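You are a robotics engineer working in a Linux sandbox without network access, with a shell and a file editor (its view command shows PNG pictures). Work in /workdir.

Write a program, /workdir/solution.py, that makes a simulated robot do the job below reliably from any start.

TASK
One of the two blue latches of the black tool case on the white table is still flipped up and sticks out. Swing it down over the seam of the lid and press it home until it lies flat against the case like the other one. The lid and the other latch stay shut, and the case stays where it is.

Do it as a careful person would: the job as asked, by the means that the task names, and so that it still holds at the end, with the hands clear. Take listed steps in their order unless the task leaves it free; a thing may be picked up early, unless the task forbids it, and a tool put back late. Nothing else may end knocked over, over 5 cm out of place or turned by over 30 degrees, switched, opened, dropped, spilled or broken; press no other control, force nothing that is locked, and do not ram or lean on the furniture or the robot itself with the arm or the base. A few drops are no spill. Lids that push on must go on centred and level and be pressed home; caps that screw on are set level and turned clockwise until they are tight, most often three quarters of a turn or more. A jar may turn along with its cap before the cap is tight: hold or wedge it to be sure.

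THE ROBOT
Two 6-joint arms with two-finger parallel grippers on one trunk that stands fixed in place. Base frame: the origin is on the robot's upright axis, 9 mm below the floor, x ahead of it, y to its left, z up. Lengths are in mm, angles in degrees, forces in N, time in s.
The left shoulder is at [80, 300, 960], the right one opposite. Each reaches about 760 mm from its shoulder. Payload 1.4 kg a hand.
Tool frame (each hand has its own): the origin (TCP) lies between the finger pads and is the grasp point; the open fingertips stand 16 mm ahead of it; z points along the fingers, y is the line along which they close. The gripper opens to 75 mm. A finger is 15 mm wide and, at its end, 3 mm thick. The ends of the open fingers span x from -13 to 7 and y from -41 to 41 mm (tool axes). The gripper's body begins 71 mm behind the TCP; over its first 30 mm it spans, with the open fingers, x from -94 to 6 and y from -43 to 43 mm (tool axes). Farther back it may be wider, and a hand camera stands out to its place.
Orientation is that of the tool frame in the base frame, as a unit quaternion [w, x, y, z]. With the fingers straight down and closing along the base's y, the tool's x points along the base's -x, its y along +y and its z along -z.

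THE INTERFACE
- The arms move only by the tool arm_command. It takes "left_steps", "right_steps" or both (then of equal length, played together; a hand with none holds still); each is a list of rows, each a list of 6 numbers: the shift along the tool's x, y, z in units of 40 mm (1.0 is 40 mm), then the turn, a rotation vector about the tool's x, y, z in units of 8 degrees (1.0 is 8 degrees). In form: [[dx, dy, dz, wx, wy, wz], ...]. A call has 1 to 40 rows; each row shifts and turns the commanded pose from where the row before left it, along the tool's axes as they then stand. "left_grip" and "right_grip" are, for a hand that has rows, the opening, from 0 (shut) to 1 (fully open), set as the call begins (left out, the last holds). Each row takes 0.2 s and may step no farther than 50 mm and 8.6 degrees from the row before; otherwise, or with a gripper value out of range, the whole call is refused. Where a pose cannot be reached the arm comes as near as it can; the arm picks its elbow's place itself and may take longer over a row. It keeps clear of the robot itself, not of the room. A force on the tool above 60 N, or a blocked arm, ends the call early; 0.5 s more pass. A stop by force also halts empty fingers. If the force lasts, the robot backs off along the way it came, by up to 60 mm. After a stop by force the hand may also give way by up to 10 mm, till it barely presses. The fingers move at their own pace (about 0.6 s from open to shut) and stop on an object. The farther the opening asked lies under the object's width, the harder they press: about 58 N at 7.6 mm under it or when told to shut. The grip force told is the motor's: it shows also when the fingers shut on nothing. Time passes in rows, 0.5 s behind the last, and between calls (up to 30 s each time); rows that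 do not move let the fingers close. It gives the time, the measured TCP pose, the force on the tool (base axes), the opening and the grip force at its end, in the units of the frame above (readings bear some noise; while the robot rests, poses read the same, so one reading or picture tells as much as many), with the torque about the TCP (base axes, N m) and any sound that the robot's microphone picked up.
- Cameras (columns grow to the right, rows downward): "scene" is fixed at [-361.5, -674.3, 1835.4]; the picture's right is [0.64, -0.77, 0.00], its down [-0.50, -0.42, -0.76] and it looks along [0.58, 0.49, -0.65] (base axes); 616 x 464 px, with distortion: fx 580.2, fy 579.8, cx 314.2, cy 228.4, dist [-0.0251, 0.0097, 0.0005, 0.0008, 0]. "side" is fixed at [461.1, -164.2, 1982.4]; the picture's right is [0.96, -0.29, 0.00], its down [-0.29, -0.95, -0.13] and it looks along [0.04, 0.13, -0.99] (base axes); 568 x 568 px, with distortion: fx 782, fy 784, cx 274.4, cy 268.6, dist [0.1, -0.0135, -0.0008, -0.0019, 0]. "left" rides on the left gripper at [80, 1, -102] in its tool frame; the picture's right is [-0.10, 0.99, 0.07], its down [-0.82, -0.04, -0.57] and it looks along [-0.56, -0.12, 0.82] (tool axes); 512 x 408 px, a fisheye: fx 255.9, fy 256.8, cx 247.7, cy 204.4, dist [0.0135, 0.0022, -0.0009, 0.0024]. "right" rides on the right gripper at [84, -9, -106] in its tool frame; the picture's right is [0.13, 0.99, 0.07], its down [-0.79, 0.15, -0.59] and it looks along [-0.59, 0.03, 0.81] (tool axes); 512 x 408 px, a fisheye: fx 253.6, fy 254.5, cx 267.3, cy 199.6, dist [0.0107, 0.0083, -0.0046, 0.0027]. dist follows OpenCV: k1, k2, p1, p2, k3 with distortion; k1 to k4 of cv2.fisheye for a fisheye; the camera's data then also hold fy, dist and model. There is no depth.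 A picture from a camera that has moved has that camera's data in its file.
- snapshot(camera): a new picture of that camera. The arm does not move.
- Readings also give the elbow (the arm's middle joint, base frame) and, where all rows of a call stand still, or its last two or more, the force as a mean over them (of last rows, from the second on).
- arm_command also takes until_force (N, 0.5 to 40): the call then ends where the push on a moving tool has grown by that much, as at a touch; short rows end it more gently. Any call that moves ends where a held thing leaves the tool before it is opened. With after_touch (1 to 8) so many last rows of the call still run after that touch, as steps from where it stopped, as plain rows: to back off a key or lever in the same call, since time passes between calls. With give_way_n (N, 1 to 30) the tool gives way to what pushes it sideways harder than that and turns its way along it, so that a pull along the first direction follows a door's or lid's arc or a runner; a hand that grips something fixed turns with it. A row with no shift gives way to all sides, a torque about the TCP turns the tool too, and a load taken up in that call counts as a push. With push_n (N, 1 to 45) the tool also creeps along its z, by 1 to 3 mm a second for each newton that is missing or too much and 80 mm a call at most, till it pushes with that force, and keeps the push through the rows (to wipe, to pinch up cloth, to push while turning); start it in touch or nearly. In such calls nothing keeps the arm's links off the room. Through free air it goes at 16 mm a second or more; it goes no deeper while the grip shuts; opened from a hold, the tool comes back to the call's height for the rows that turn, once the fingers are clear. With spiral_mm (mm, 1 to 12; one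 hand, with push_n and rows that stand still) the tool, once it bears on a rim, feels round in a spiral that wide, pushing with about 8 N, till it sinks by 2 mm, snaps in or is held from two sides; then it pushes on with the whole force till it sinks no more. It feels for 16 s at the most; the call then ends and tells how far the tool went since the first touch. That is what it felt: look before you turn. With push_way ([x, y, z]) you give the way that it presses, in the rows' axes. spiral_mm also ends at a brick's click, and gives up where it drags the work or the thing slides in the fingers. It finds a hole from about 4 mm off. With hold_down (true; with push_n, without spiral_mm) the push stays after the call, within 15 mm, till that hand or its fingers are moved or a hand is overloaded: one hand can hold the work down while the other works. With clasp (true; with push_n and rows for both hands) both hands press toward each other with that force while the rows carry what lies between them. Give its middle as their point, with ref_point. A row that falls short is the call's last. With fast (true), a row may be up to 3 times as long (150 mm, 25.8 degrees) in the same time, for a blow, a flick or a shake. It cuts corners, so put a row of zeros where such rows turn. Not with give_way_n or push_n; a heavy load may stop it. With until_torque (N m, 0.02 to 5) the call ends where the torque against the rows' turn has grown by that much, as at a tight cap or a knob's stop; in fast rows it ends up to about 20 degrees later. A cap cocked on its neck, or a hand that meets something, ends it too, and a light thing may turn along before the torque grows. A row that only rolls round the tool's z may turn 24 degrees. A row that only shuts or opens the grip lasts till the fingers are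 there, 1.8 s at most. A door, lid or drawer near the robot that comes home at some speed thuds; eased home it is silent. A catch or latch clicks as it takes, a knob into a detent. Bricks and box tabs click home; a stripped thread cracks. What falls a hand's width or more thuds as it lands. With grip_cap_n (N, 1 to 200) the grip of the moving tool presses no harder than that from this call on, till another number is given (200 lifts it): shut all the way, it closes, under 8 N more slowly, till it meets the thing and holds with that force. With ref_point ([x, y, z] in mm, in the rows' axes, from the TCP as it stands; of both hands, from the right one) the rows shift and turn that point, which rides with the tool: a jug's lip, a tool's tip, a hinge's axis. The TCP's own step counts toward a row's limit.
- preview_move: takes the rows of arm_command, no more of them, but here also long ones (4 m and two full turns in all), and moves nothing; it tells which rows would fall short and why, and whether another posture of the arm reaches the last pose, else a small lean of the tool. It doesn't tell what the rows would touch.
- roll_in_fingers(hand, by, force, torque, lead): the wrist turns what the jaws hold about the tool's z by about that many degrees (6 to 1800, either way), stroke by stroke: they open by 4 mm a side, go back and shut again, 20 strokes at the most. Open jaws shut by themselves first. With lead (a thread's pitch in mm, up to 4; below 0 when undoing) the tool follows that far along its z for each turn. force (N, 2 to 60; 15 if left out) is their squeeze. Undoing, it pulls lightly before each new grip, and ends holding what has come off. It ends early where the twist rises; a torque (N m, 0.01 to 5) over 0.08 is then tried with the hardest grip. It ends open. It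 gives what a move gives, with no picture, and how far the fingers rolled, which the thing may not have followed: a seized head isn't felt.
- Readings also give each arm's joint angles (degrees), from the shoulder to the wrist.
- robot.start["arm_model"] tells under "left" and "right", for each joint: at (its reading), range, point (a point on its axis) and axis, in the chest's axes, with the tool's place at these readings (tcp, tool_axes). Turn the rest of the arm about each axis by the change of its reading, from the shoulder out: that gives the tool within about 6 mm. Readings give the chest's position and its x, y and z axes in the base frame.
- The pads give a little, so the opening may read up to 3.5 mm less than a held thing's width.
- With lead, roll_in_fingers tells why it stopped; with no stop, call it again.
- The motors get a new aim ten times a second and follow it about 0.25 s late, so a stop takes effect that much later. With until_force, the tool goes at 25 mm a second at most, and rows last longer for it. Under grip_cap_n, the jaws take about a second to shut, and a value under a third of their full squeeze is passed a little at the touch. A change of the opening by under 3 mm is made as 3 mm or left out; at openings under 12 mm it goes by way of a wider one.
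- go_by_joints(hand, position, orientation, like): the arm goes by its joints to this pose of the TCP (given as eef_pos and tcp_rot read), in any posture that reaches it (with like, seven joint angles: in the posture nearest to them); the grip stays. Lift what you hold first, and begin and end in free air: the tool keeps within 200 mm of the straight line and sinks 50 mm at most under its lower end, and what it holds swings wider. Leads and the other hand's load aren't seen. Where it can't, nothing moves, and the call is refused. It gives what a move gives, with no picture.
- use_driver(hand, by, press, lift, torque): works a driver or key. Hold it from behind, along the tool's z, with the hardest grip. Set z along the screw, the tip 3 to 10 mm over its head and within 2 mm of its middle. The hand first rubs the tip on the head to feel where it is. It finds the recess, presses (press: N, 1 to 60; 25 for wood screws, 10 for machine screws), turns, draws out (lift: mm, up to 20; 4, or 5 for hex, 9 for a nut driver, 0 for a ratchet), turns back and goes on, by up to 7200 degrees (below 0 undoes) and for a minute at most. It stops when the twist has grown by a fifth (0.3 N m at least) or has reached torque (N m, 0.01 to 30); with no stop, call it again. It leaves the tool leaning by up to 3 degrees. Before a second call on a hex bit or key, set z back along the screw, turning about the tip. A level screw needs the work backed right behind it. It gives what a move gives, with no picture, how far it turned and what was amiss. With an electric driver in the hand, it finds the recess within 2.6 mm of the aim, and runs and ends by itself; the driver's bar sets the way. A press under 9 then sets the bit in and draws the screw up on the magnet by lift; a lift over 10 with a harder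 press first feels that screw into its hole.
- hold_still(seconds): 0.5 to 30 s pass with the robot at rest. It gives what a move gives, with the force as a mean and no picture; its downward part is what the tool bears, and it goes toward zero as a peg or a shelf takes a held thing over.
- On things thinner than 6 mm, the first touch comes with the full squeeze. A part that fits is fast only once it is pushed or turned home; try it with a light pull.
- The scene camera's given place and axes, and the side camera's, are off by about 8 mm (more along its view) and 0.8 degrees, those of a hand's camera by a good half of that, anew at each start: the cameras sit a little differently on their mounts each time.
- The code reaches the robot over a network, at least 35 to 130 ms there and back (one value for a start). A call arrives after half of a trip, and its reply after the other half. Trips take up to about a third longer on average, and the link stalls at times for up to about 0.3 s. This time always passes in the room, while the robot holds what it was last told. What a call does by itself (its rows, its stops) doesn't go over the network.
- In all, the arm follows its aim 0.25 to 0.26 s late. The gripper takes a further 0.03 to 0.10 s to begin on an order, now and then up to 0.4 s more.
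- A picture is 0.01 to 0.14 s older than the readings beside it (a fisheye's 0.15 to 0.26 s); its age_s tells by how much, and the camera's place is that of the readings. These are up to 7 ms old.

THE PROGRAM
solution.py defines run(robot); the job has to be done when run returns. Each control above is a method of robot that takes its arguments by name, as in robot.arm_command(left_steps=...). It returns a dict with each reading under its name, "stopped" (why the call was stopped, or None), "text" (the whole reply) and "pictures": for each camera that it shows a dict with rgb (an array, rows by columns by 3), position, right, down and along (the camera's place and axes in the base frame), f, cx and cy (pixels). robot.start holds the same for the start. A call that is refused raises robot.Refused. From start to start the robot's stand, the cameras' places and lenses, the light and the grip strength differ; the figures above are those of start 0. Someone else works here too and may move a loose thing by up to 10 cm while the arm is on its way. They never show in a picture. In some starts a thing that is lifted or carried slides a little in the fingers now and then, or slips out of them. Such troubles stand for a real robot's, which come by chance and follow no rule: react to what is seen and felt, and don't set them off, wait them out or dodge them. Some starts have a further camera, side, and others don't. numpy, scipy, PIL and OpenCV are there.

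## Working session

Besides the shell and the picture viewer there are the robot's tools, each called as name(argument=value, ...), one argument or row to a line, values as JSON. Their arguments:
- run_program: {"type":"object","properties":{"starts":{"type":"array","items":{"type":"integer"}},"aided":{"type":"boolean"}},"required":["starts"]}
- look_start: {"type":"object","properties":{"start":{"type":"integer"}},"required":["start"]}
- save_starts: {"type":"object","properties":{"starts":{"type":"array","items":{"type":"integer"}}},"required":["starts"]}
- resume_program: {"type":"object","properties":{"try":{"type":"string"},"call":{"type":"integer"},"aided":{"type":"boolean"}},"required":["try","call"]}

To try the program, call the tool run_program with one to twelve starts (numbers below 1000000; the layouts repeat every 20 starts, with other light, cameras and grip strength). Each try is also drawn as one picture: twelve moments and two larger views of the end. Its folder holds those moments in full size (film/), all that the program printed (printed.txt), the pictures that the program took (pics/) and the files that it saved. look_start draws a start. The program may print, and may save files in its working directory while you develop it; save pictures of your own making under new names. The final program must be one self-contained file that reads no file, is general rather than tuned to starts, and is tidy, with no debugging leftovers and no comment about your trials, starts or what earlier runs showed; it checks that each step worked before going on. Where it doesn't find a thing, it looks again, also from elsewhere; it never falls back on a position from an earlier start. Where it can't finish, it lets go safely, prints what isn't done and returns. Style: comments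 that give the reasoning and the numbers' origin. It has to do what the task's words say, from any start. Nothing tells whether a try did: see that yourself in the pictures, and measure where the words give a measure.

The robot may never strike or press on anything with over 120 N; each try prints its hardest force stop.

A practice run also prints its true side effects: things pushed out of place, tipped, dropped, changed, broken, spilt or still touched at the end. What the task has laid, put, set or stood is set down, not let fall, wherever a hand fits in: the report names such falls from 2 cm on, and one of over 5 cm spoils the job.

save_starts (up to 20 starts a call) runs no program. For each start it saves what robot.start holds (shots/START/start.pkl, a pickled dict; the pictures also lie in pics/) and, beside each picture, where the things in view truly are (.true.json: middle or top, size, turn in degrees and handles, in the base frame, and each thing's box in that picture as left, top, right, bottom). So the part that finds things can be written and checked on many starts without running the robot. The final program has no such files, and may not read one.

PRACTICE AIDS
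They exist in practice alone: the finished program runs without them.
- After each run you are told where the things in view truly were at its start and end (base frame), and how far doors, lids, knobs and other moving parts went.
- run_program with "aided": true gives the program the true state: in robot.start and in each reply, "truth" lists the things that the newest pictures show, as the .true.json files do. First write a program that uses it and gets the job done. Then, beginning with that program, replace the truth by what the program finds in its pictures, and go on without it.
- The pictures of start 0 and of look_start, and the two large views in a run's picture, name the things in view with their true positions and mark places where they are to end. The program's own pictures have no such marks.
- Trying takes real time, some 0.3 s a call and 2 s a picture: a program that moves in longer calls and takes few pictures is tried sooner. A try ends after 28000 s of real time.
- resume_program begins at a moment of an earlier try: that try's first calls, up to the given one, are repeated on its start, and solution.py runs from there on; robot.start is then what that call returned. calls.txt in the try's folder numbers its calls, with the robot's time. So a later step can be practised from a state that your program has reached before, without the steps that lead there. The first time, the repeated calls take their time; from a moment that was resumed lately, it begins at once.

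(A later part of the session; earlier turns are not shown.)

```bash
cd /workdir && cmp solution.py dev/core.py && echo same && wc -l solution.py && ls && cat solution.py
```

```text
same
625 solution.py
dev
pics
runs
shots
solution.py
start0
"""Shut the open latch of the tool case.

The case stands loose and slides under less force than the catch may need, so the
job takes both hands: the holder grips the carrying handle, and the presser swings
the latch down with shut fingers and presses it until it clicks.

A hand truly lies up to 2 cm from where it is read. So each hand finds the latch
with its own camera, which shares that error, and goes by its own estimate.

Lengths are in mm, angles in degrees, forces in N, torques in N m. A pose is a
position and a matrix of tool axes. The case frame has its origin midway between
the two latch hinges, x into the case, y to the left and z up.
"""
import itertools
from dataclasses import dataclass, replace

import cv2
import numpy as np
from scipy.optimize import least_squares
from scipy.spatial.transform import Rotation

SIDE = {"left": 1, "right": -1}
OTHER = {"left": "right", "right": "left"}

# The make of the case, measured in pictures of it.
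HINGE_Y = 120.0
BAR_X, BAR_Z = -26.0, -45.0  # axis of the 12 mm handle bar, 30 mm over the table
# A latch is a plate and a lip: opposite corners of each, in the axes of latch_axes.
LATCH_BOXES = np.array([[[-1, -24, 0], [48.5, 24, 5]], [[45, -24, 0], [48.5, 24, 13.5]]])
LATCH_MIDDLE = (27, 0, 5)
LATCH_RADIUS = 32.0  # half the diagonal, a little foreshortened
CATCH_ANGLE = 5.0  # a latch that only rests on its catch stands out so far

# Places and attitudes (yaw, pitch, roll) are those for an open left latch and are
# mirrored for the right one. The fingers dip enough to keep the grippers off the
# table and no more, for reach; yaw and roll keep the two hand cameras 30 mm apart.
HOLD_ATTITUDE = (20, 34, 101)  # closes square to the bar
PRESS_ATTITUDE = (-28, 30, -54)
SWING_ATTITUDE = (-36, 30, -54)  # wider while one camera passes the other
# Push and pull twist the case by their distance, so they are set close together.
GRIP_Y = 40.0  # the bar is straight up to 48
PRESS_INSET = 3.0  # from the middle of the latch toward the handle
PRESS_Y = HINGE_Y - PRESS_INSET
BAR_OPENING = 0.48  # 36 mm: the lower finger just clears the table
FINGERTIP = np.array([-3.0, 0, 16])  # of the shut fingers, in tool axes
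TCP = np.zeros(3)

# Left hand's (position, attitude) in the base frame for a view of the table. The
# fingers point over the work, or they would hide it.
LOOKOUTS = [((430, 150, 1110), (-10, 40, 0)),
            ((380, 150, 1160), (-25, 40, 0)),
            ((420, 380, 1110), (10, 40, 0))]
# Left hand's places in the case frame with bare table behind the fingers.
BACKDROPS = [(-250, 190, 20), (-210, 230, 20), (-280, 240, 20)]
BACKDROP_ATTITUDE = (-25, 75, 0)
# Holder's places from which both latches show past its open fingers, nearly edge on.
INSPECTIONS = [(-94, 6, 71), (-115, -15, 95)]
INSPECTION_ATTITUDE = (32, 42, 112)
CLEAR_Z = 1020.0  # over table and case, and still in reach with the fingers down

# Joint stiffness in N m/rad from shoulder to wrist: motor torque over trailing angle.
STIFFNESS = np.array([80, 80, 80, 80, 10, 10, 10.0])
# A joint that trails its aim by about a seventh more than this counts as blocked.
MAX_STRAIN = np.array([11, 11, 11, 11, 24, 24, 24.0])
# Small steps, so that the catch gets little more than it needs. The last is all that
# the holder's wrist can balance within MAX_STRAIN.
PUSHES = range(5, 33, 3)
# Downward, on the lip. It is kept low, as a tip that slid off would strike the table.
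MAX_DOWN = 24.0
ATTEMPTS = 4


class Setback(Exception):
    """A step did not work; the message says how."""


def turn(axis, degrees):
    return Rotation.from_euler(axis, degrees, degrees=True).as_matrix()


def unit(v):
    return v / np.linalg.norm(v, axis=-1, keepdims=True)


def attitude(side, yaw, pitch, roll):
    """Tool axes for fingers that head along yaw and dip by pitch; side -1 mirrors."""
    return (turn("z", side * yaw) @ turn("y", pitch - 90) @ np.diag([-1.0, 1, -1])
            @ turn("z", side * roll))


def latch_axes(angle):
    """Columns: hinge to lip, along the hinge, out of the face; angle 0 is shut."""
    s, c = np.sin(np.radians(angle)), np.cos(np.radians(angle))
    return np.array([[-s, 0, -c], [0, 1, 0], [-c, 0, s]])


def on_latch(angle, point, side=1):
    """A point of a latch, in the case frame."""
    return latch_axes(angle) @ point + [0, side * HINGE_Y, 0]


@dataclass
class Case:
    """The case as one hand's camera places it in the base frame."""
    origin: np.ndarray
    yaw: float
    latch: str  # the one to be shut
    angle: float  # how far that one stands out
    tilt: tuple = (0.0, 0.0)  # the hand's true lean off its reading, about x and y
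    misfit: float = 0.0  # pixels

    def point(self, xyz):
        return self.origin + turn("z", self.yaw) @ xyz

    def latch_angle(self, name):
        return self.angle if name == self.latch else 0.0

    def latch_middle(self, name):
        return self.point(on_latch(self.latch_angle(name), LATCH_MIDDLE, SIDE[name]))

    def pose(self, xyz, angles, tool_point=TCP):
        """The hand pose that puts tool_point at xyz, mirrored for the right latch."""
        side = SIDE[self.latch]
        axes = turn("xy", self.tilt).T @ turn("z", self.yaw) @ attitude(side, *angles)
        return self.point(np.multiply(xyz, [1, side, 1])) - axes @ tool_point, axes


# ---------------------------------------------------------------- seeing

def pixel_rays(picture, pixels):
    """Unit rays through the pixels, in base axes."""
    lens = np.array([[picture["f"], 0, picture["cx"]],
                     [0, picture.get("fy", picture["f"]), picture["cy"]], [0, 0, 1]])
    model = cv2.fisheye if picture.get("model") == "fisheye" else cv2
    dist = np.array(picture.get("dist", np.zeros(4)), float)
    xy = model.undistortPoints(pixels[:, None].astype(float), lens, dist)[:, 0]
    axes = np.array([picture["right"], picture["down"], picture["along"]])
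    return unit(np.c_[xy, np.ones(len(xy))] @ axes)


def camera_offset(picture, pose, width):
    """How far a hand's camera sits off its given place, in tool axes; None if unclear.

    That can be 10 mm, more than the work allows. The lines of sight to the ends of
    the two open fingers, dark against the table, cross where the camera truly is.
    """
    grey = cv2.GaussianBlur(picture["rgb"].mean(axis=2), (0, 0), 0.7)
    rays = pixel_rays(picture, np.indices(grey.shape)[::-1].reshape(2, -1).T) @ pose[1]
    eye = (picture["position"] - pose[0]) @ pose[1]
    across, misses = [], []
    for side in (1, -1):
        # The middle of a finger's last 4 mm, which span 1.5 degrees of the view.
        end = np.array([3, side * (width / 2 + 2), 14]) - eye
        near = rays @ unit(end) > np.cos(np.radians(7))
        shade = grey.ravel()[near]
        dark = rays[near][shade <= np.percentile(shade, [2, 70]).mean()]
        reach = np.degrees(np.arctan2(dark[:, 0], dark[:, 2]))
        outermost = dark[reach > reach.max() - 1.5]
        if not 1 < np.degrees(np.ptp(outermost[:, 1])) < 2.8:  # a finger is 2 wide here
            return None
        sight = unit(outermost.mean(axis=0))
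        across.append(np.eye(3) - np.outer(sight, sight))
        misses.append(across[-1] @ end)
    offset, squares = np.linalg.lstsq(np.vstack(across), np.hstack(misses), rcond=None)[:2]
    # Lines that do not meet, or meet far off, led to something other than the fingers.
    return offset if squares.sum() < 1.5 ** 2 and np.linalg.norm(offset) < 25 else None


def blue_outlines(picture):
    """For each strongly blue patch, the rays along its edge."""
    red, green, blue = cv2.split(cv2.GaussianBlur(np.float32(picture["rgb"]), (0, 0), 0.7))
    excess = blue - red
    # The latches are far more saturated than a blue floor or a colour cast.
    core = (excess > 35) & (excess > 0.5 * blue) & (blue - green > 0.15 * excess)
    core = cv2.morphologyEx(core.astype(np.uint8), cv2.MORPH_OPEN, np.ones((3, 3), np.uint8))
    # The edge is put at half the blueness found next to it, whatever the light.
    share = np.maximum(cv2.blur(core.astype(np.float32), (7, 7)), 1e-3)
    level = cv2.blur(excess * core, (7, 7)) / share
    mask = cv2.dilate(core, np.ones((5, 5), np.uint8)) & (excess > 0.5 * level)
    outlines = []
    for contour in cv2.findContours(mask, cv2.RETR_EXTERNAL, cv2.CHAIN_APPROX_NONE)[0]:
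        edge = contour[:, 0]
        # Where the picture's border cuts a patch, that is no edge of the latch.
        edge = edge[((edge > 1) & (edge < np.array(mask.shape[::-1]) - 2)).all(axis=1)]
        if cv2.contourArea(contour) > 80 and len(edge) > 30:
            outlines.append(pixel_rays(picture, edge[::max(1, len(edge) // 80)]))
    return outlines


def box_gaps(eye, rays, low, high):
    """Angle in radians by which each ray misses a box; below 0 where it hits.

    A line and a box can only be parted along the line crossed with a box edge.
    """
    offset, half = eye - (low + high) / 2, (high - low) / 2
    i, j = [1, 2, 0], [2, 0, 1]
    a, b = rays[:, i], rays[:, j]
    gaps = abs(offset[i] * b - offset[j] * a) - half[i] * abs(b) - half[j] * abs(a)
    return (gaps / np.hypot(a, b)).max(axis=1) / np.linalg.norm(offset)


class View:
    """A picture from a hand's camera, and the case's model fitted to it."""

    BLEED = 0.5  # pixels by which blur spreads the blue past the true edge
    MAX_MISFIT = 1.0  # pixels; a latch in plain view fits to about half a pixel

    def __init__(self, picture, tcp, offset):
        self.eye = picture["position"] + offset
        self.focal = picture["f"]
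        self.tcp = tcp
        self.outlines = blue_outlines(picture)

    def gaps(self, case, name, rays):
        """Pixels by which the rays lie outside the outline of the model's latch."""
        lean = turn("xy", case.tilt)
        eye = self.tcp + lean @ (self.eye - self.tcp) - case.point([0, SIDE[name] * HINGE_Y, 0])
        axes = turn("z", case.yaw) @ latch_axes(case.latch_angle(name))
        gaps = [box_gaps(eye @ axes, rays @ lean.T @ axes, *box) for box in LATCH_BOXES]
        return self.focal * np.min(gaps, axis=0) - self.BLEED

    def fit(self, guess, seen, spread):
        """Fit the model to the outlines in seen, which are keyed by latch.

        spread tells by how many degrees the guess's yaw, latch angle and tilt may be
        off. Its place is left all but free.
        """
        shifts = []
        for name, rays in seen.items():  # begin on the lines of sight
            sight, middle = unit(rays.mean(axis=0)), guess.latch_middle(name) - self.eye
            shifts.append(sight * (sight @ middle) - middle)
        first = np.r_[guess.origin + np.mean(shifts, axis=0), guess.yaw, guess.angle, guess.tilt]
        scale = np.r_[100, 100, 100, spread, spread[-1]]

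        def model(x):
            v = first + scale * x
            return Case(v[:3], v[3], guess.latch, v[4], tuple(v[5:]))

        def residuals(x, slack):  # Cauchy's loss, as part of a latch may be hidden
            gaps = np.concatenate([self.gaps(model(x), *item) for item in seen.items()])
            return np.r_[0.5 * np.sign(gaps) * np.sqrt(np.log1p((gaps / slack) ** 2)), x]

        x = np.zeros(7)
        for slack in (10, 3, 1):
            x = least_squares(residuals, x, args=(slack,), ftol=1e-4, max_nfev=30).x
        case = model(x)
        case.misfit = max(np.percentile(abs(self.gaps(case, *item)), 75) for item in seen.items())
        return case

    def search(self, latches, angles):
        """Every way in which two blue patches make a case that faces the robot."""
        places = []
        for rays in self.outlines:  # a rough distance follows from the size
            sight = unit(rays.mean(axis=0))
            size = np.linalg.norm(rays - sight, axis=1).max()
            places.append((self.eye + sight * LATCH_RADIUS / size, rays))
        fits = []
        for (left, left_rays), (right, right_rays) in itertools.permutations(places, 2):
            dx, dy, dz = left - right
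            if dy < abs(dx) * 0.7 or abs(dz) > 100 or abs(np.hypot(dx, dy) - 2 * HINGE_Y) > 80:
                continue
            for latch, angle in itertools.product(latches, angles):
                guess = Case((left + right) / 2, np.degrees(np.arctan2(-dx, dy)), latch, angle)
                fits.append(self.fit(guess, {"left": left_rays, "right": right_rays}, (15, 20, 3)))
        return [case for case in fits if case.misfit < self.MAX_MISFIT]

    def refit(self, guess, spread, within):
        """The case by its open latch alone, which has to lie within so far of the guess."""
        expected = guess.latch_middle(guess.latch)
        fits = [self.fit(guess, {guess.latch: rays}, spread) for rays in self.outlines
                if unit(rays.mean(axis=0)) @ unit(expected - self.eye) > np.cos(np.radians(25))]
        fits = [case for case in fits if case.misfit < self.MAX_MISFIT
                and np.linalg.norm(case.latch_middle(case.latch) - expected) < within]
        if not fits:
            raise Setback("the latch is not where it was last seen")
        return best(fits)


def best(fits):
    return min(fits, key=lambda case: case.misfit)


# ---------------------------------------------------------------- moving

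def way_between(a, b):
    """How far apart two poses are. A degree swings the wrist, 240 mm back, by about 4 mm."""
    degrees = np.degrees(Rotation.from_matrix(a[1].T @ b[1]).magnitude())
    return max(np.linalg.norm(a[0] - b[0]), 4 * degrees)


class Arm:
    """One arm's readings and its aim, the commanded pose that the rows shift."""

    def __init__(self, name, start):
        self.name = name
        self.model = start["arm_model"][name]
        self.read(start)
        self.aim = self.pose
        self.aim_lost = False
        self.camera_offset = None

    def read(self, reply):
        w, x, y, z = reply[self.name + "_tcp_rot"]
        self.pose = (np.array(reply[self.name + "_eef_pos"], float),
                     Rotation.from_quat([x, y, z, w]).as_matrix())
        self.joints = np.array(reply[self.name + "_joint angles"], float)
        self.width = reply[self.name + "_width"]

    def point(self, tool_point=TCP):
        return self.pose[0] + self.pose[1] @ tool_point

    def rows_to(self, pose, count):
        """Move the aim straight to the pose and give the rows that do so."""
        position, axes = self.aim
        shift = (pose[0] - position) / count
        spin = Rotation.from_matrix(axes.T @ pose[1]).as_rotvec() / count
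        self.aim = pose
        return [np.r_[shift @ axes @ Rotation.from_rotvec(spin * i).as_matrix() / 40,
                      np.degrees(spin) / 8].tolist() for i in range(count)]

    def chain(self, joints):
        """TCP, tool axes and each joint's point and axis, from the upright chest."""
        model, rotation, shift, points, axes = self.model, np.eye(3), np.zeros(3), [], []
        for now, at, point, axis in zip(joints, model["at"], model["point"], model["axis"]):
            points.append(rotation @ point + shift)
            axes.append(rotation @ axis)
            step = Rotation.from_rotvec(np.radians(now - at) * np.array(axis))
            rotation = rotation @ step.as_matrix()
            shift = points[-1] - rotation @ point
        return (rotation @ model["tcp"] + shift, rotation @ np.transpose(model["tool_axes"]),
                np.array(points), np.array(axes))

    def straining(self, pose, tool_point, force, down, torque=(0, 0, 0)):
        """The aim at which a hand held at pose exerts a level force, a downward one and a torque.

        The joints are springs, the wrist's much the softest: a plain push past the
        contact would fold the wrist and skid. So each joint is aimed off by just its
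        own share of the load. The downward force yields if that strains one too far.
        """
        tcp, tool, points, axes = self.chain(self.joints)
        jacobian = np.c_[np.cross(axes, tcp - points), axes].T
        spin = Rotation.from_matrix(pose[1] @ self.pose[1].T).as_rotvec()
        to_pose = np.linalg.lstsq(jacobian, np.r_[pose[0] - self.pose[0], spin], rcond=None)[0]
        levers = np.cross(axes, tcp + tool @ tool_point - points) / 1000
        for weight in np.linspace(down, 0, 21):
            load = levers @ (force - [0, 0, weight]) + axes @ torque
            strain = np.degrees(to_pose + load / STIFFNESS)
            excess = max(abs(strain / MAX_STRAIN).max(), 1)
            if excess == 1:
                break
        aim_tcp, aim_tool = self.chain(self.joints + strain / excess)[:2]
        return self.pose[0] + aim_tcp - tcp, aim_tool @ tool.T @ self.pose[1]


class Hands:
    """Both arms, moved together."""

    def __init__(self, robot):
        self.robot = robot
        self.arms = {name: Arm(name, robot.start) for name in SIDE}
        self.clicks = 0

    def listen(self, reply):
        self.clicks += "click" in str(reply.get("heard"))
        return reply

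    def picture(self, name):
        return self.listen(self.robot.snapshot(camera=name))["pictures"][name]

    def view(self, name):
        arm = self.arms[name]
        offset = np.zeros(3) if arm.camera_offset is None else arm.pose[1] @ arm.camera_offset
        return View(self.picture(name), arm.point(), offset)

    def move(self, *stages, step=30.0, grips=None, rest=0, loaded=False):
        """Go through stages of {hand: pose} at step mm a row; true if nothing cut it short.

        rest adds still rows, for the fingers to move or for a picture, which is a
        row old. loaded tells that the arms are meant to stay off their aims.
        """
        rows = {name: [] for name in stages[0]}
        for stage in stages:
            way = max(way_between(self.arms[name].aim, pose) for name, pose in stage.items())
            for name, pose in stage.items():
                rows[name] += self.arms[name].rows_to(pose, int(way / step) + 1)
        rows = {name + "_steps": steps + [[0.0] * 6] * rest for name, steps in rows.items()}
        grips = {name + "_grip": opening for name, opening in (grips or {}).items()}
        for i in range(0, max(map(len, rows.values())), 40):
            part = {key: steps[i:i + 40] for key, steps in rows.items()}
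            reply = self.listen(self.robot.arm_command(**part, **grips))
            shortfalls = []
            for name, arm in self.arms.items():
                arm.read(reply)
                out_of_reach = name + " hand out of reach" in reply["text"] and not loaded
                if reply["stopped"] or out_of_reach:  # the robot has dropped its aim
                    shortfalls.append(way_between(arm.aim, arm.pose))
                    arm.aim, arm.aim_lost = arm.pose, True
            if shortfalls:  # 5 degrees short is still within the readings' own error
                return not reply["stopped"] and max(shortfalls) < 20
        return True

    def go(self, *stages, **options):
        if not self.move(*stages, **options):
            raise Setback("an arm was stopped or could not reach")


# ---------------------------------------------------------------- the job

def rise(hands):
    """Straight up first: a hand may hang lower than the table, just off its edge."""
    poses = {}
    for name, arm in hands.arms.items():
        if arm.aim_lost:  # an arm stopped under load shows its aim only once it is free
            arm.aim, arm.aim_lost = arm.pose, False
        (x, y, z), axes = arm.pose
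        poses[name] = (np.array([x - 10, y, max(z, CLEAR_Z)]), axes)
    hands.go(poses, grips=dict.fromkeys(SIDE, 0))


def find_case(hands, latches):
    """Look with both hands, from one place after another, until one sees both latches."""
    for position, angles in LOOKOUTS:
        hands.go({name: (np.multiply(position, [1.0, side, 1]), attitude(side, *angles))
                  for name, side in SIDE.items()}, rest=1)
        fits = [case for name in SIDE
                for case in hands.view(name).search(latches, (90, 50, CATCH_ANGLE))]
        if fits:
            return best(fits)
    raise Setback("the case was not found")


def calibrate_cameras(hands, case):
    """Show each camera its fingers. One that can't make them out keeps its given place."""
    for place in BACKDROPS:
        unknown = [arm for arm in hands.arms.values() if arm.camera_offset is None]
        if unknown:
            hands.move({name: (case.point(np.multiply(place, [1, side, 1])),
                               turn("z", case.yaw) @ attitude(side, *BACKDROP_ATTITUDE))
                        for name, side in SIDE.items()}, grips=dict.fromkeys(SIDE, 1), rest=1)
        for arm in unknown:
            arm.camera_offset = camera_offset(hands.picture(arm.name), arm.pose, arm.width)


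class Attempt:
    """One go at the latch, from the first approach to the hands' retreat."""

    def __init__(self, hands, case):
        self.hands = hands
        self.presser, self.holder = case.latch, OTHER[case.latch]
        self.seen = {name: replace(case, tilt=(0.0, 0.0)) for name in SIDE}
        self.clicks_before = hands.clicks

    def clicked(self):
        return self.hands.clicks > self.clicks_before

    def tip_at(self, xyz, angles=SWING_ATTITUDE):
        return {self.presser: self.seen[self.presser].pose(xyz, angles, FINGERTIP)}

    def tip_in_case(self):
        case = self.seen[self.presser]
        tip = self.hands.arms[self.presser].point(FINGERTIP)
        return (tip - case.origin) @ turn("z", case.yaw) * [1, SIDE[case.latch], 1]

    def before_bar(self, back, up, aside=0.0):
        """The holder drawn back along its fingers from the grip on the bar."""
        case = self.seen[self.holder]
        position, axes = case.pose([BAR_X, GRIP_Y + aside, BAR_Z + up], HOLD_ATTITUDE)
        return {self.holder: (position - back * axes[:, 2], axes)}

    def stand_off(self):
        """Both hands 100 mm clear of the case, which is twice a first estimate's error."""
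        return {**self.tip_at([-150, HINGE_Y + 70, 100]), **self.before_bar(160, 40, 25)}

    def look(self, name, spread, within):
        """Correct a hand's estimate. Each look leaves about a third of the doubt for the
        next; a latch farther off than that has been moved, and the search begins anew."""
        self.seen[name] = self.hands.view(name).refit(self.seen[name], spread, within)

    def approach(self):
        self.hands.go(self.stand_off(), grips={self.presser: 0, self.holder: BAR_OPENING}, rest=1)
        for name in SIDE:
            self.look(name, (6, 2, 3), within=70)

    def grip_handle(self):
        """Close in on the bar, one finger over it and one under, looking twice on the way."""
        hands, arm = self.hands, self.hands.arms[self.holder]
        hands.go(self.before_bar(90, 20, 25), step=20, rest=1)
        self.look(self.holder, (2, 1, 1.5), within=25)
        hands.go(self.before_bar(40, 6), step=12, rest=1)
        self.look(self.holder, (0.7, 0.5, 0.5), within=15)
        # The hand trails its aim by much the same all along a straight way.
        position, axes = self.before_bar(0, 2)[self.holder]
        hands.go({self.holder: (position + arm.aim[0] - arm.pose[0], axes)}, step=8)
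        hands.go({self.holder: arm.pose}, grips={self.holder: 0}, rest=5)
        # The fingers end 16 mm past the TCP, so 8 mm short they would barely hold the bar.
        if not 8 < arm.width < 19 or np.linalg.norm(arm.point() - position) > 8:
            raise Setback("the fingers missed the handle")

    def swing_latch(self):
        """Lead the latch round its hinge with the fingertip, down to its catch."""
        self.hands.go(self.tip_at([-75, HINGE_Y + 15, 50]), step=20, rest=1)
        self.look(self.presser, (2, 1, 1.5), within=25)
        case = self.seen[self.presser]
        # The tip sets down 30 mm from the hinge and rides 7 mm outward in a full swing:
        # a long lever, yet short of the lip at 45.
        path = [self.tip_at(on_latch(case.angle, [30, -PRESS_INSET, 35]))]
        for share in np.linspace(0, 1, 5):
            angles = np.add(SWING_ATTITUDE, share * np.subtract(PRESS_ATTITUDE, SWING_ATTITUDE))
            swung = share * case.angle
            point = on_latch(case.angle - swung, [30 + 0.09 * swung, -PRESS_INSET, 7])
            path.append(self.tip_at(point, angles))
        self.hands.go(*path, step=6)

    def meet_catch(self):
        """Go on until the tip trails its aim twice as far as in free air, or the case stirs."""
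        holder = self.hands.arms[self.holder]
        bar = holder.point()
        for depth in range(-3, 16, 3):
            self.hands.go(self.tip_at([depth, PRESS_Y, -37], PRESS_ATTITUDE), step=5)
            trail = depth - self.tip_in_case()[0]
            if trail > 6 or np.linalg.norm(holder.point() - bar) > 0.7 or self.clicked():
                return
        raise Setback("the fingertip did not meet the latch")

    def pushing(self, grip, push):
        """Aims at which the presser pushes so hard and the holder keeps the case still.

        Both hands also bear down. That seats the presser's tip in the corner of the lip,
        and the table's friction then takes a fifth of the push and much of its twist.
        The holder adds a torque: upright against a third of the twist of that push,
        0.08 m off, and about its fingers, where the wrist has strain to spare.
        """
        presser, holder = self.hands.arms[self.presser], self.hands.arms[self.holder]
        inward = turn("z", np.mean([case.yaw for case in self.seen.values()]))[:, 0]
        x, _, z = self.tip_in_case()
        touch = self.tip_at([x, PRESS_Y, z], PRESS_ATTITUDE)[self.presser]
        down = min(push, MAX_DOWN)
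        torque = SIDE[self.presser] * down * ([0, 0, 0.025] - 0.06 * holder.pose[1][:, 2])
        return {self.presser: presser.straining(touch, FINGERTIP, push * inward, down),
                self.holder: holder.straining(grip, TCP, -0.8 * push * inward, push / 2, torque)}

    def press_home(self):
        """Push harder step by step, against the holder's pull, until the catch clicks."""
        holder = self.hands.arms[self.holder]
        grip, seat = holder.pose, self.tip_in_case()
        try:
            for push in PUSHES:
                self.hands.go(self.pushing(grip, push), step=10, loaded=True)
                if self.clicked():
                    return
                # The arm bends unseen by its motors: a tip that stays put is read up to
                # 8 mm deeper, 12 mm outward and half a mm lower for each newton.
                deeper, outward, up = self.tip_in_case() - seat
                if up + min(push, MAX_DOWN) / 2 < -20 or not -8 < outward < 20:
                    raise Setback("the fingertip slid on the latch")
                if abs(deeper) > 14 or holder.width < 8:
                    raise Setback("the case began to slide")
            raise Setback("the catch did not click")
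        finally:
            # The joints' friction keeps up a push until the tip is drawn back, so the
            # holder bears down until then.
            off = self.tip_at(seat - [5, 0, 0], PRESS_ATTITUDE)
            bearing = holder.straining(grip, TCP, np.zeros(3), push / 2)
            self.hands.move({**off, self.holder: bearing}, {**off, self.holder: grip},
                            step=18, loaded=True)

    def retreat(self):
        """Let go, draw both hands back along their fingers, then stand off."""
        hands, holder = self.hands, self.hands.arms[self.holder]
        hands.move({self.holder: holder.aim}, grips={self.holder: BAR_OPENING}, rest=3)
        hands.move({name: (arm.aim[0] - 60 * arm.aim[1][:, 2], arm.aim[1])
                    for name, arm in hands.arms.items()}, step=12)
        hands.move(self.stand_off())

    def shut_latch(self):
        try:
            self.grip_handle()
            self.swing_latch()
            self.meet_catch()
            if not self.clicked():
                self.press_home()
        finally:
            self.retreat()

    def measure_latch(self):
        """The latch's angle against the shut one, from close by; None without a view."""
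        for place in INSPECTIONS:
            pose = self.seen[self.holder].pose(place, INSPECTION_ATTITUDE)
            self.hands.move({self.holder: pose}, grips={self.holder: 1}, rest=1)
            fits = self.hands.view(self.holder).search([self.presser], [CATCH_ANGLE])
            if fits:
                break
        self.hands.move(self.stand_off(), grips={self.holder: BAR_OPENING})
        return best(fits).angle if fits else None

    def is_shut(self):
        """Whether the latch is home. The picture tells its angle to about 2 degrees; where
        that leaves doubt whether it only rests on its catch, the click decides."""
        angle = self.measure_latch()
        if angle is None or 1.5 < angle < CATCH_ANGLE - 2:
            return self.hands.clicks > 0
        return angle <= 1.5


def run(robot):
    hands = Hands(robot)
    latches = list(SIDE)
    # Every round begins with a fresh look, which also checks the round before it.
    for attempts_left in range(ATTEMPTS, -1, -1):
        try:
            rise(hands)
            case = find_case(hands, latches)
            latches = [case.latch]
            calibrate_cameras(hands, case)
            attempt = Attempt(hands, case)
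            attempt.approach()
            # From afar the angle is good to about 10 degrees.
            if case.angle < CATCH_ANGLE + 10 and attempt.is_shut():
                print("Done: the latch lies flat against the case.")
                return
            if attempts_left:
                attempt.shut_latch()
        except (Setback, robot.Refused) as trouble:
            print("Setback:", trouble)
    print("Not done: the latch was not seen to be shut.")
```

run_program(
  starts=[14412,15513,16614,17715,18816,19917,21018,22119],
)

```text
start 14412: the program ran to its end; ended at 49 s after 37 calls; force stops 0; side effects: none; picture: runs/030_start14412/film.png
truly, at the start (base frame, mm): tool case left latch middle [623.0, 8.0, 970.0], turned to 80.0 degrees (shut 0.0, open 80.0); tool case right latch middle [630.0, -233.0, 945.0], turned to -0.0 degrees (shut 0.0, open 80.0)
truly, at the end (base frame, mm): tool case left latch middle [648.0, 6.0, 945.0], turned to -0.0 degrees (shut 0.0, open 80.0); tool case right latch middle [630.0, -234.0, 945.0], turned to -0.0 degrees (shut 0.0, open 80.0); tool case lid middle [797.0, -125.0, 979.0], turned to -0.0 degrees (shut 0.0, open 60.0); tool case middle [777.0, -124.0, 921.0], turned -94.0 degrees
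truly, parts that move: tool case left latch turns from 0 (shut) to 80 (open) degrees: 80 at the start, -0 to 80 on the way, -0 at the end; tool case right latch turns from 0 (shut) to 80 (open) degrees: -0 at the start, -0 to -0 on the way, -0 at the end; tool case lid turns from 0 (shut) to 60 (open) degrees: -0 at the start, -0 to -0 on the way, -0 at the end
Done: the latch lies flat against the case.

start 15513: the program ran to its end; ended at 56 s after 40 calls; force stops 0; side effects: none; picture: runs/030_start15513/film.png
truly, at the start (base frame, mm): tool case left latch middle [566.0, 51.0, 976.0], turned to 80.0 degrees (shut 0.0, open 80.0)
truly, at the end (base frame, mm): tool case left latch middle [590.0, 51.0, 952.0], turned to -0.0 degrees (shut 0.0, open 80.0); tool case right latch middle [585.0, -189.0, 952.0], turned to -0.0 degrees (shut 0.0, open 80.0); tool case lid middle [746.0, -73.0, 986.0], turned to -0.0 degrees (shut 0.0, open 60.0); tool case middle [725.0, -72.0, 928.0], turned -91.0 degrees
truly, parts that move: tool case left latch turns from 0 (shut) to 80 (open) degrees: 80 at the start, -0 to 80 on the way, -0 at the end; tool case right latch turns from 0 (shut) to 80 (open) degrees: -0 at the start, -0 to -0 on the way, -0 at the end; tool case lid turns from 0 (shut) to 60 (open) degrees: -0 at the start, -0 to -0 on the way, -0 at the end
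Done: the latch lies flat against the case.

start 16614: the program ran to its end; ended at 55 s after 40 calls; force stops 0; side effects: none; picture: runs/030_start16614/film.png
truly, at the start (base frame, mm): tool case left latch middle [588.0, -11.0, 963.0], turned to 80.0 degrees (shut 0.0, open 80.0); tool case right latch middle [603.0, -252.0, 939.0], turned to -0.0 degrees (shut 0.0, open 80.0)
truly, at the end (base frame, mm): tool case left latch middle [612.0, -12.0, 939.0], turned to -0.0 degrees (shut 0.0, open 80.0); tool case right latch middle [603.0, -252.0, 939.0], turned to -0.0 degrees (shut 0.0, open 80.0); tool case lid middle [766.0, -138.0, 973.0], turned to -0.0 degrees (shut 0.0, open 60.0); tool case middle [746.0, -138.0, 915.0], turned -92.0 degrees
truly, parts that move: tool case left latch turns from 0 (shut) to 80 (open) degrees: 80 at the start, -0 to 80 on the way, -0 at the end; tool case right latch turns from 0 (shut) to 80 (open) degrees: -0 at the start, -0 to -0 on the way, -0 at the end; tool case lid turns from 0 (shut) to 60 (open) degrees: -0 at the start, -0 to -0 on the way, -0 at the end
Done: the latch lies flat against the case.

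start 17715: the program ran to its end; ended at 53 s after 39 calls; force stops 0; side effects: none; picture: runs/030_start17715/film.png
truly, at the start (base frame, mm): tool case left latch middle [603.0, 60.0, 967.0], turned to 80.0 degrees (shut 0.0, open 80.0); tool case right latch middle [631.0, -179.0, 942.0], turned to -0.0 degrees (shut 0.0, open 80.0)
truly, at the end (base frame, mm): tool case left latch middle [628.0, 60.0, 942.0], turned to -0.0 degrees (shut 0.0, open 80.0); tool case right latch middle [632.0, -179.0, 942.0], turned to -0.0 degrees (shut 0.0, open 80.0); tool case lid middle [788.0, -57.0, 977.0], turned to -0.0 degrees (shut 0.0, open 60.0); tool case middle [767.0, -57.0, 919.0], turned -89.0 degrees
truly, parts that move: tool case left latch turns from 0 (shut) to 80 (open) degrees: 80 at the start, -0 to 80 on the way, -0 at the end; tool case right latch turns from 0 (shut) to 80 (open) degrees: -0 at the start, -0 to -0 on the way, -0 at the end; tool case lid turns from 0 (shut) to 60 (open) degrees: -0 at the start, -0 to -0 on the way, -0 at the end
Done: the latch lies flat against the case.

start 18816: the program ran to its end; ended at 46 s after 36 calls; force stops 0; side effects: none; picture: runs/030_start18816/film.png
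truly, at the start (base frame, mm): tool case left latch middle [600.0, -14.0, 964.0], turned to 80.0 degrees (shut 0.0, open 80.0); tool case right latch middle [604.0, -255.0, 939.0], turned to -0.0 degrees (shut 0.0, open 80.0)
truly, at the end (base frame, mm): tool case left latch middle [624.0, -16.0, 939.0], turned to -0.0 degrees (shut 0.0, open 80.0); tool case right latch middle [604.0, -255.0, 939.0], turned to -0.0 degrees (shut 0.0, open 80.0); tool case lid middle [772.0, -149.0, 973.0], turned to -0.0 degrees (shut 0.0, open 60.0); tool case middle [752.0, -147.0, 916.0], turned -95.0 degrees
truly, parts that move: tool case left latch turns from 0 (shut) to 80 (open) degrees: 80 at the start, -0 to 80 on the way, -0 at the end; tool case right latch turns from 0 (shut) to 80 (open) degrees: -0 at the start, -0 to -0 on the way, -0 at the end; tool case lid turns from 0 (shut) to 60 (open) degrees: -0 at the start, -0 to -0 on the way, -0 at the end
Done: the latch lies flat against the case.

start 19917: the program ran to its end; ended at 55 s after 40 calls; force stops 0; side effects: none; picture: runs/030_start19917/film.png
truly, at the start (base frame, mm): tool case left latch middle [583.0, 38.0, 966.0], turned to 80.0 degrees (shut 0.0, open 80.0); tool case right latch middle [601.0, -203.0, 941.0], turned to -0.0 degrees (shut 0.0, open 80.0)
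truly, at the end (base frame, mm): tool case left latch middle [607.0, 37.0, 941.0], turned to -0.0 degrees (shut 0.0, open 80.0); tool case right latch middle [602.0, -203.0, 941.0], turned to -0.0 degrees (shut 0.0, open 80.0); tool case lid middle [763.0, -87.0, 976.0], turned to -0.0 degrees (shut 0.0, open 60.0); tool case middle [742.0, -86.0, 918.0], turned -91.0 degrees
truly, parts that move: tool case left latch turns from 0 (shut) to 80 (open) degrees: 80 at the start, -0 to 80 on the way, -0 at the end; tool case right latch turns from 0 (shut) to 80 (open) degrees: -0 at the start, -0 to -0 on the way, -0 at the end; tool case lid turns from 0 (shut) to 60 (open) degrees: -0 at the start, -0 to -0 on the way, -0 at the end
Done: the latch lies flat against the case.

start 21018: the program ran to its end; ended at 52 s after 38 calls; force stops 0; side effects: none; picture: runs/030_start21018/film.png
truly, at the start (base frame, mm): tool case left latch middle [577.0, 7.0, 976.0], turned to 80.0 degrees (shut 0.0, open 80.0); tool case right latch middle [591.0, -234.0, 952.0], turned to -0.0 degrees (shut 0.0, open 80.0)
truly, at the end (base frame, mm): tool case left latch middle [601.0, 6.0, 952.0], turned to -0.0 degrees (shut 0.0, open 80.0); tool case right latch middle [591.0, -234.0, 952.0], turned to -0.0 degrees (shut 0.0, open 80.0); tool case lid middle [755.0, -121.0, 986.0], turned to -0.0 degrees (shut 0.0, open 60.0); tool case middle [734.0, -120.0, 928.0], turned -92.0 degrees
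truly, parts that move: tool case left latch turns from 0 (shut) to 80 (open) degrees: 80 at the start, -0 to 80 on the way, -0 at the end; tool case right latch turns from 0 (shut) to 80 (open) degrees: -0 at the start, -0 to -0 on the way, -0 at the end; tool case lid turns from 0 (shut) to 60 (open) degrees: -0 at the start, -0 to -0 on the way, -0 at the end
Done: the latch lies flat against the case.

start 22119: the program ran to its end; ended at 50 s after 38 calls; force stops 0; side effects: none; picture: runs/030_start22119/film.png
truly, at the start (base frame, mm): tool case left latch middle [579.0, -5.0, 973.0], turned to 80.0 degrees (shut 0.0, open 80.0); tool case right latch middle [590.0, -246.0, 949.0], turned to -0.0 degrees (shut 0.0, open 80.0)
truly, at the end (base frame, mm): tool case left latch middle [604.0, -7.0, 949.0], turned to -0.0 degrees (shut 0.0, open 80.0); tool case right latch middle [591.0, -247.0, 949.0], turned to -0.0 degrees (shut 0.0, open 80.0); tool case lid middle [756.0, -136.0, 983.0], turned to -0.0 degrees (shut 0.0, open 60.0); tool case middle [735.0, -135.0, 925.0], turned -93.0 degrees
truly, parts that move: tool case left latch turns from 0 (shut) to 80 (open) degrees: 80 at the start, -0 to 80 on the way, -0 at the end; tool case right latch turns from 0 (shut) to 80 (open) degrees: -0 at the start, -0 to -0 on the way, -0 at the end; tool case lid turns from 0 (shut) to 60 (open) degrees: -0 at the start, -0 to -0 on the way, -0 at the end
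Done: the latch lies flat against the case.
```

View /workdir/runs/030_start15513/film.png

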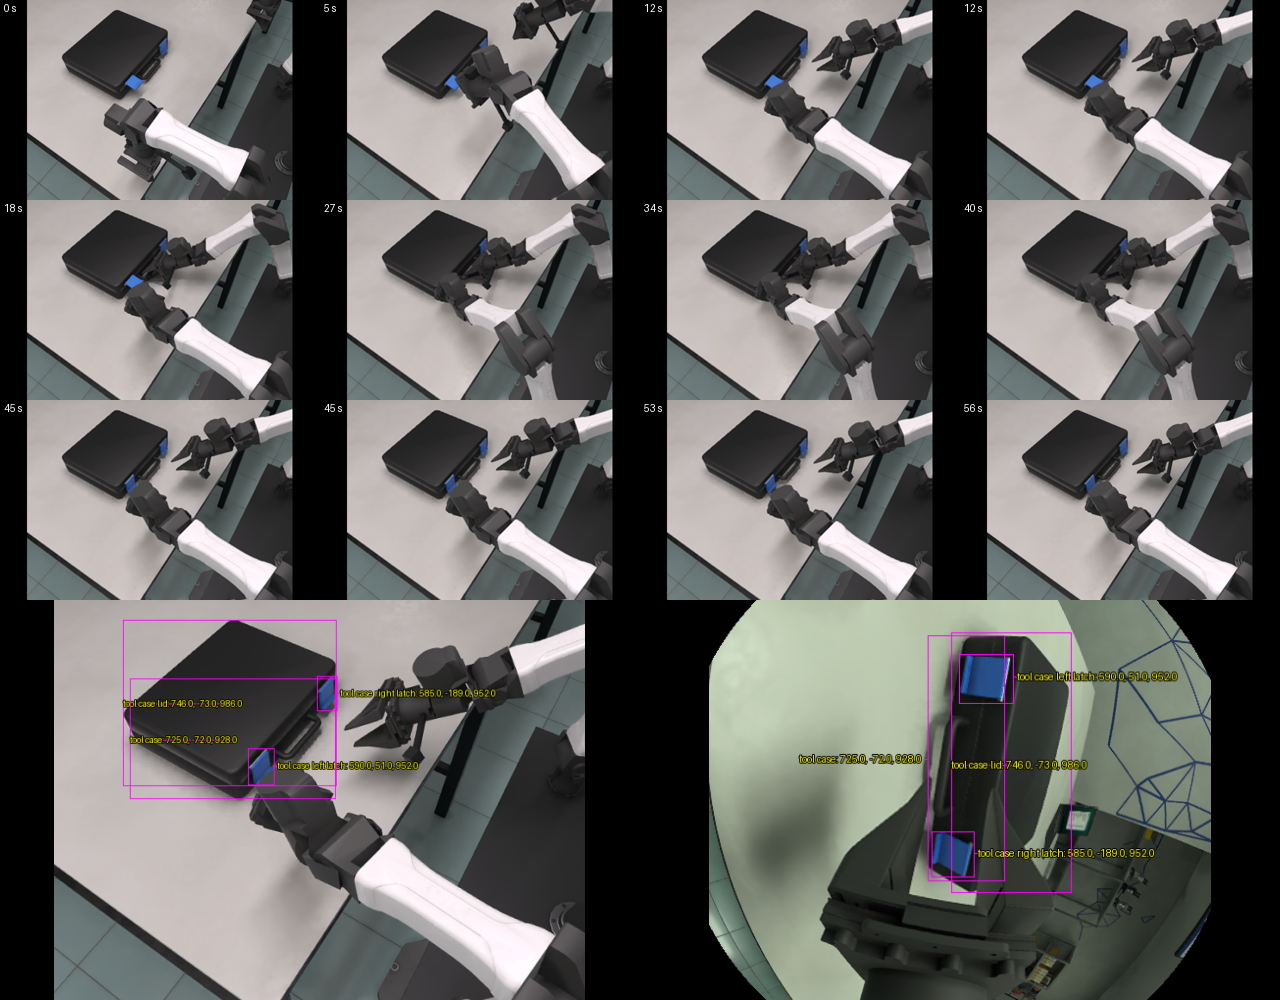

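```bash
cd /workdir && cmp solution.py dev/core.py && echo same && for d in runs/029_* runs/030_*; do echo "$d: $(tr '\n' '|' < $d/printed.txt)"; done; ls runs/030_start15513 runs/030_start15513/pics; grep -nE "truth|pickle|open\(|dbg|imwrite" solution.py
```

```text
same
runs/029_start10008: Done: the latch lies flat against the case.|
runs/029_start11109: Done: the latch lies flat against the case.|
runs/029_start1200: Done: the latch lies flat against the case.|
runs/029_start12210: Done: the latch lies flat against the case.|
runs/029_start13311: Done: the latch lies flat against the case.|
runs/029_start2301: Done: the latch lies flat against the case.|
runs/029_start3402: Done: the latch lies flat against the case.|
runs/029_start4503: Done: the latch lies flat against the case.|
runs/029_start5604: Done: the latch lies flat against the case.|
runs/029_start6705: Done: the latch lies flat against the case.|
runs/029_start7806: Done: the latch lies flat against the case.|
runs/029_start8907: Done: the latch lies flat against the case.|
runs/030_start14412: Done: the latch lies flat against the case.|
runs/030_start15513: Done: the latch lies flat against the case.|
runs/030_start16614: Done: the latch lies flat against the case.|
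runs/030_start17715: Done: the latch lies flat against the case.|
runs/030_start18816: Done: the latch lies flat against the case.|
runs/030_start19917: Done: the latch lies flat against the case.|
runs/030_start21018: Done: the latch lies flat against the case.|
runs/030_start22119: Done: the latch lies flat against the case.|
runs/030_start15513:
calls.txt
film
film.png
pics
printed.txt
solution.py

runs/030_start15513/pics:
000_left.json
000_left.png
000_right.json
000_right.png
000_scene.json
000_scene.png
000_side.json
000_side.png
003_left.json
003_left.png
004_right.json
004_right.png
007_left.json
007_left.png
008_right.json
008_right.png
011_left.json
011_left.png
012_right.json
012_right.png
014_right.json
014_right.png
016_right.json
016_right.png
021_left.json
021_left.png
040_left.json
040_left.png
041_right.json
041_right.png
044_left.json
044_left.png
045_right.json
045_right.png
047_right.json
047_right.png
```

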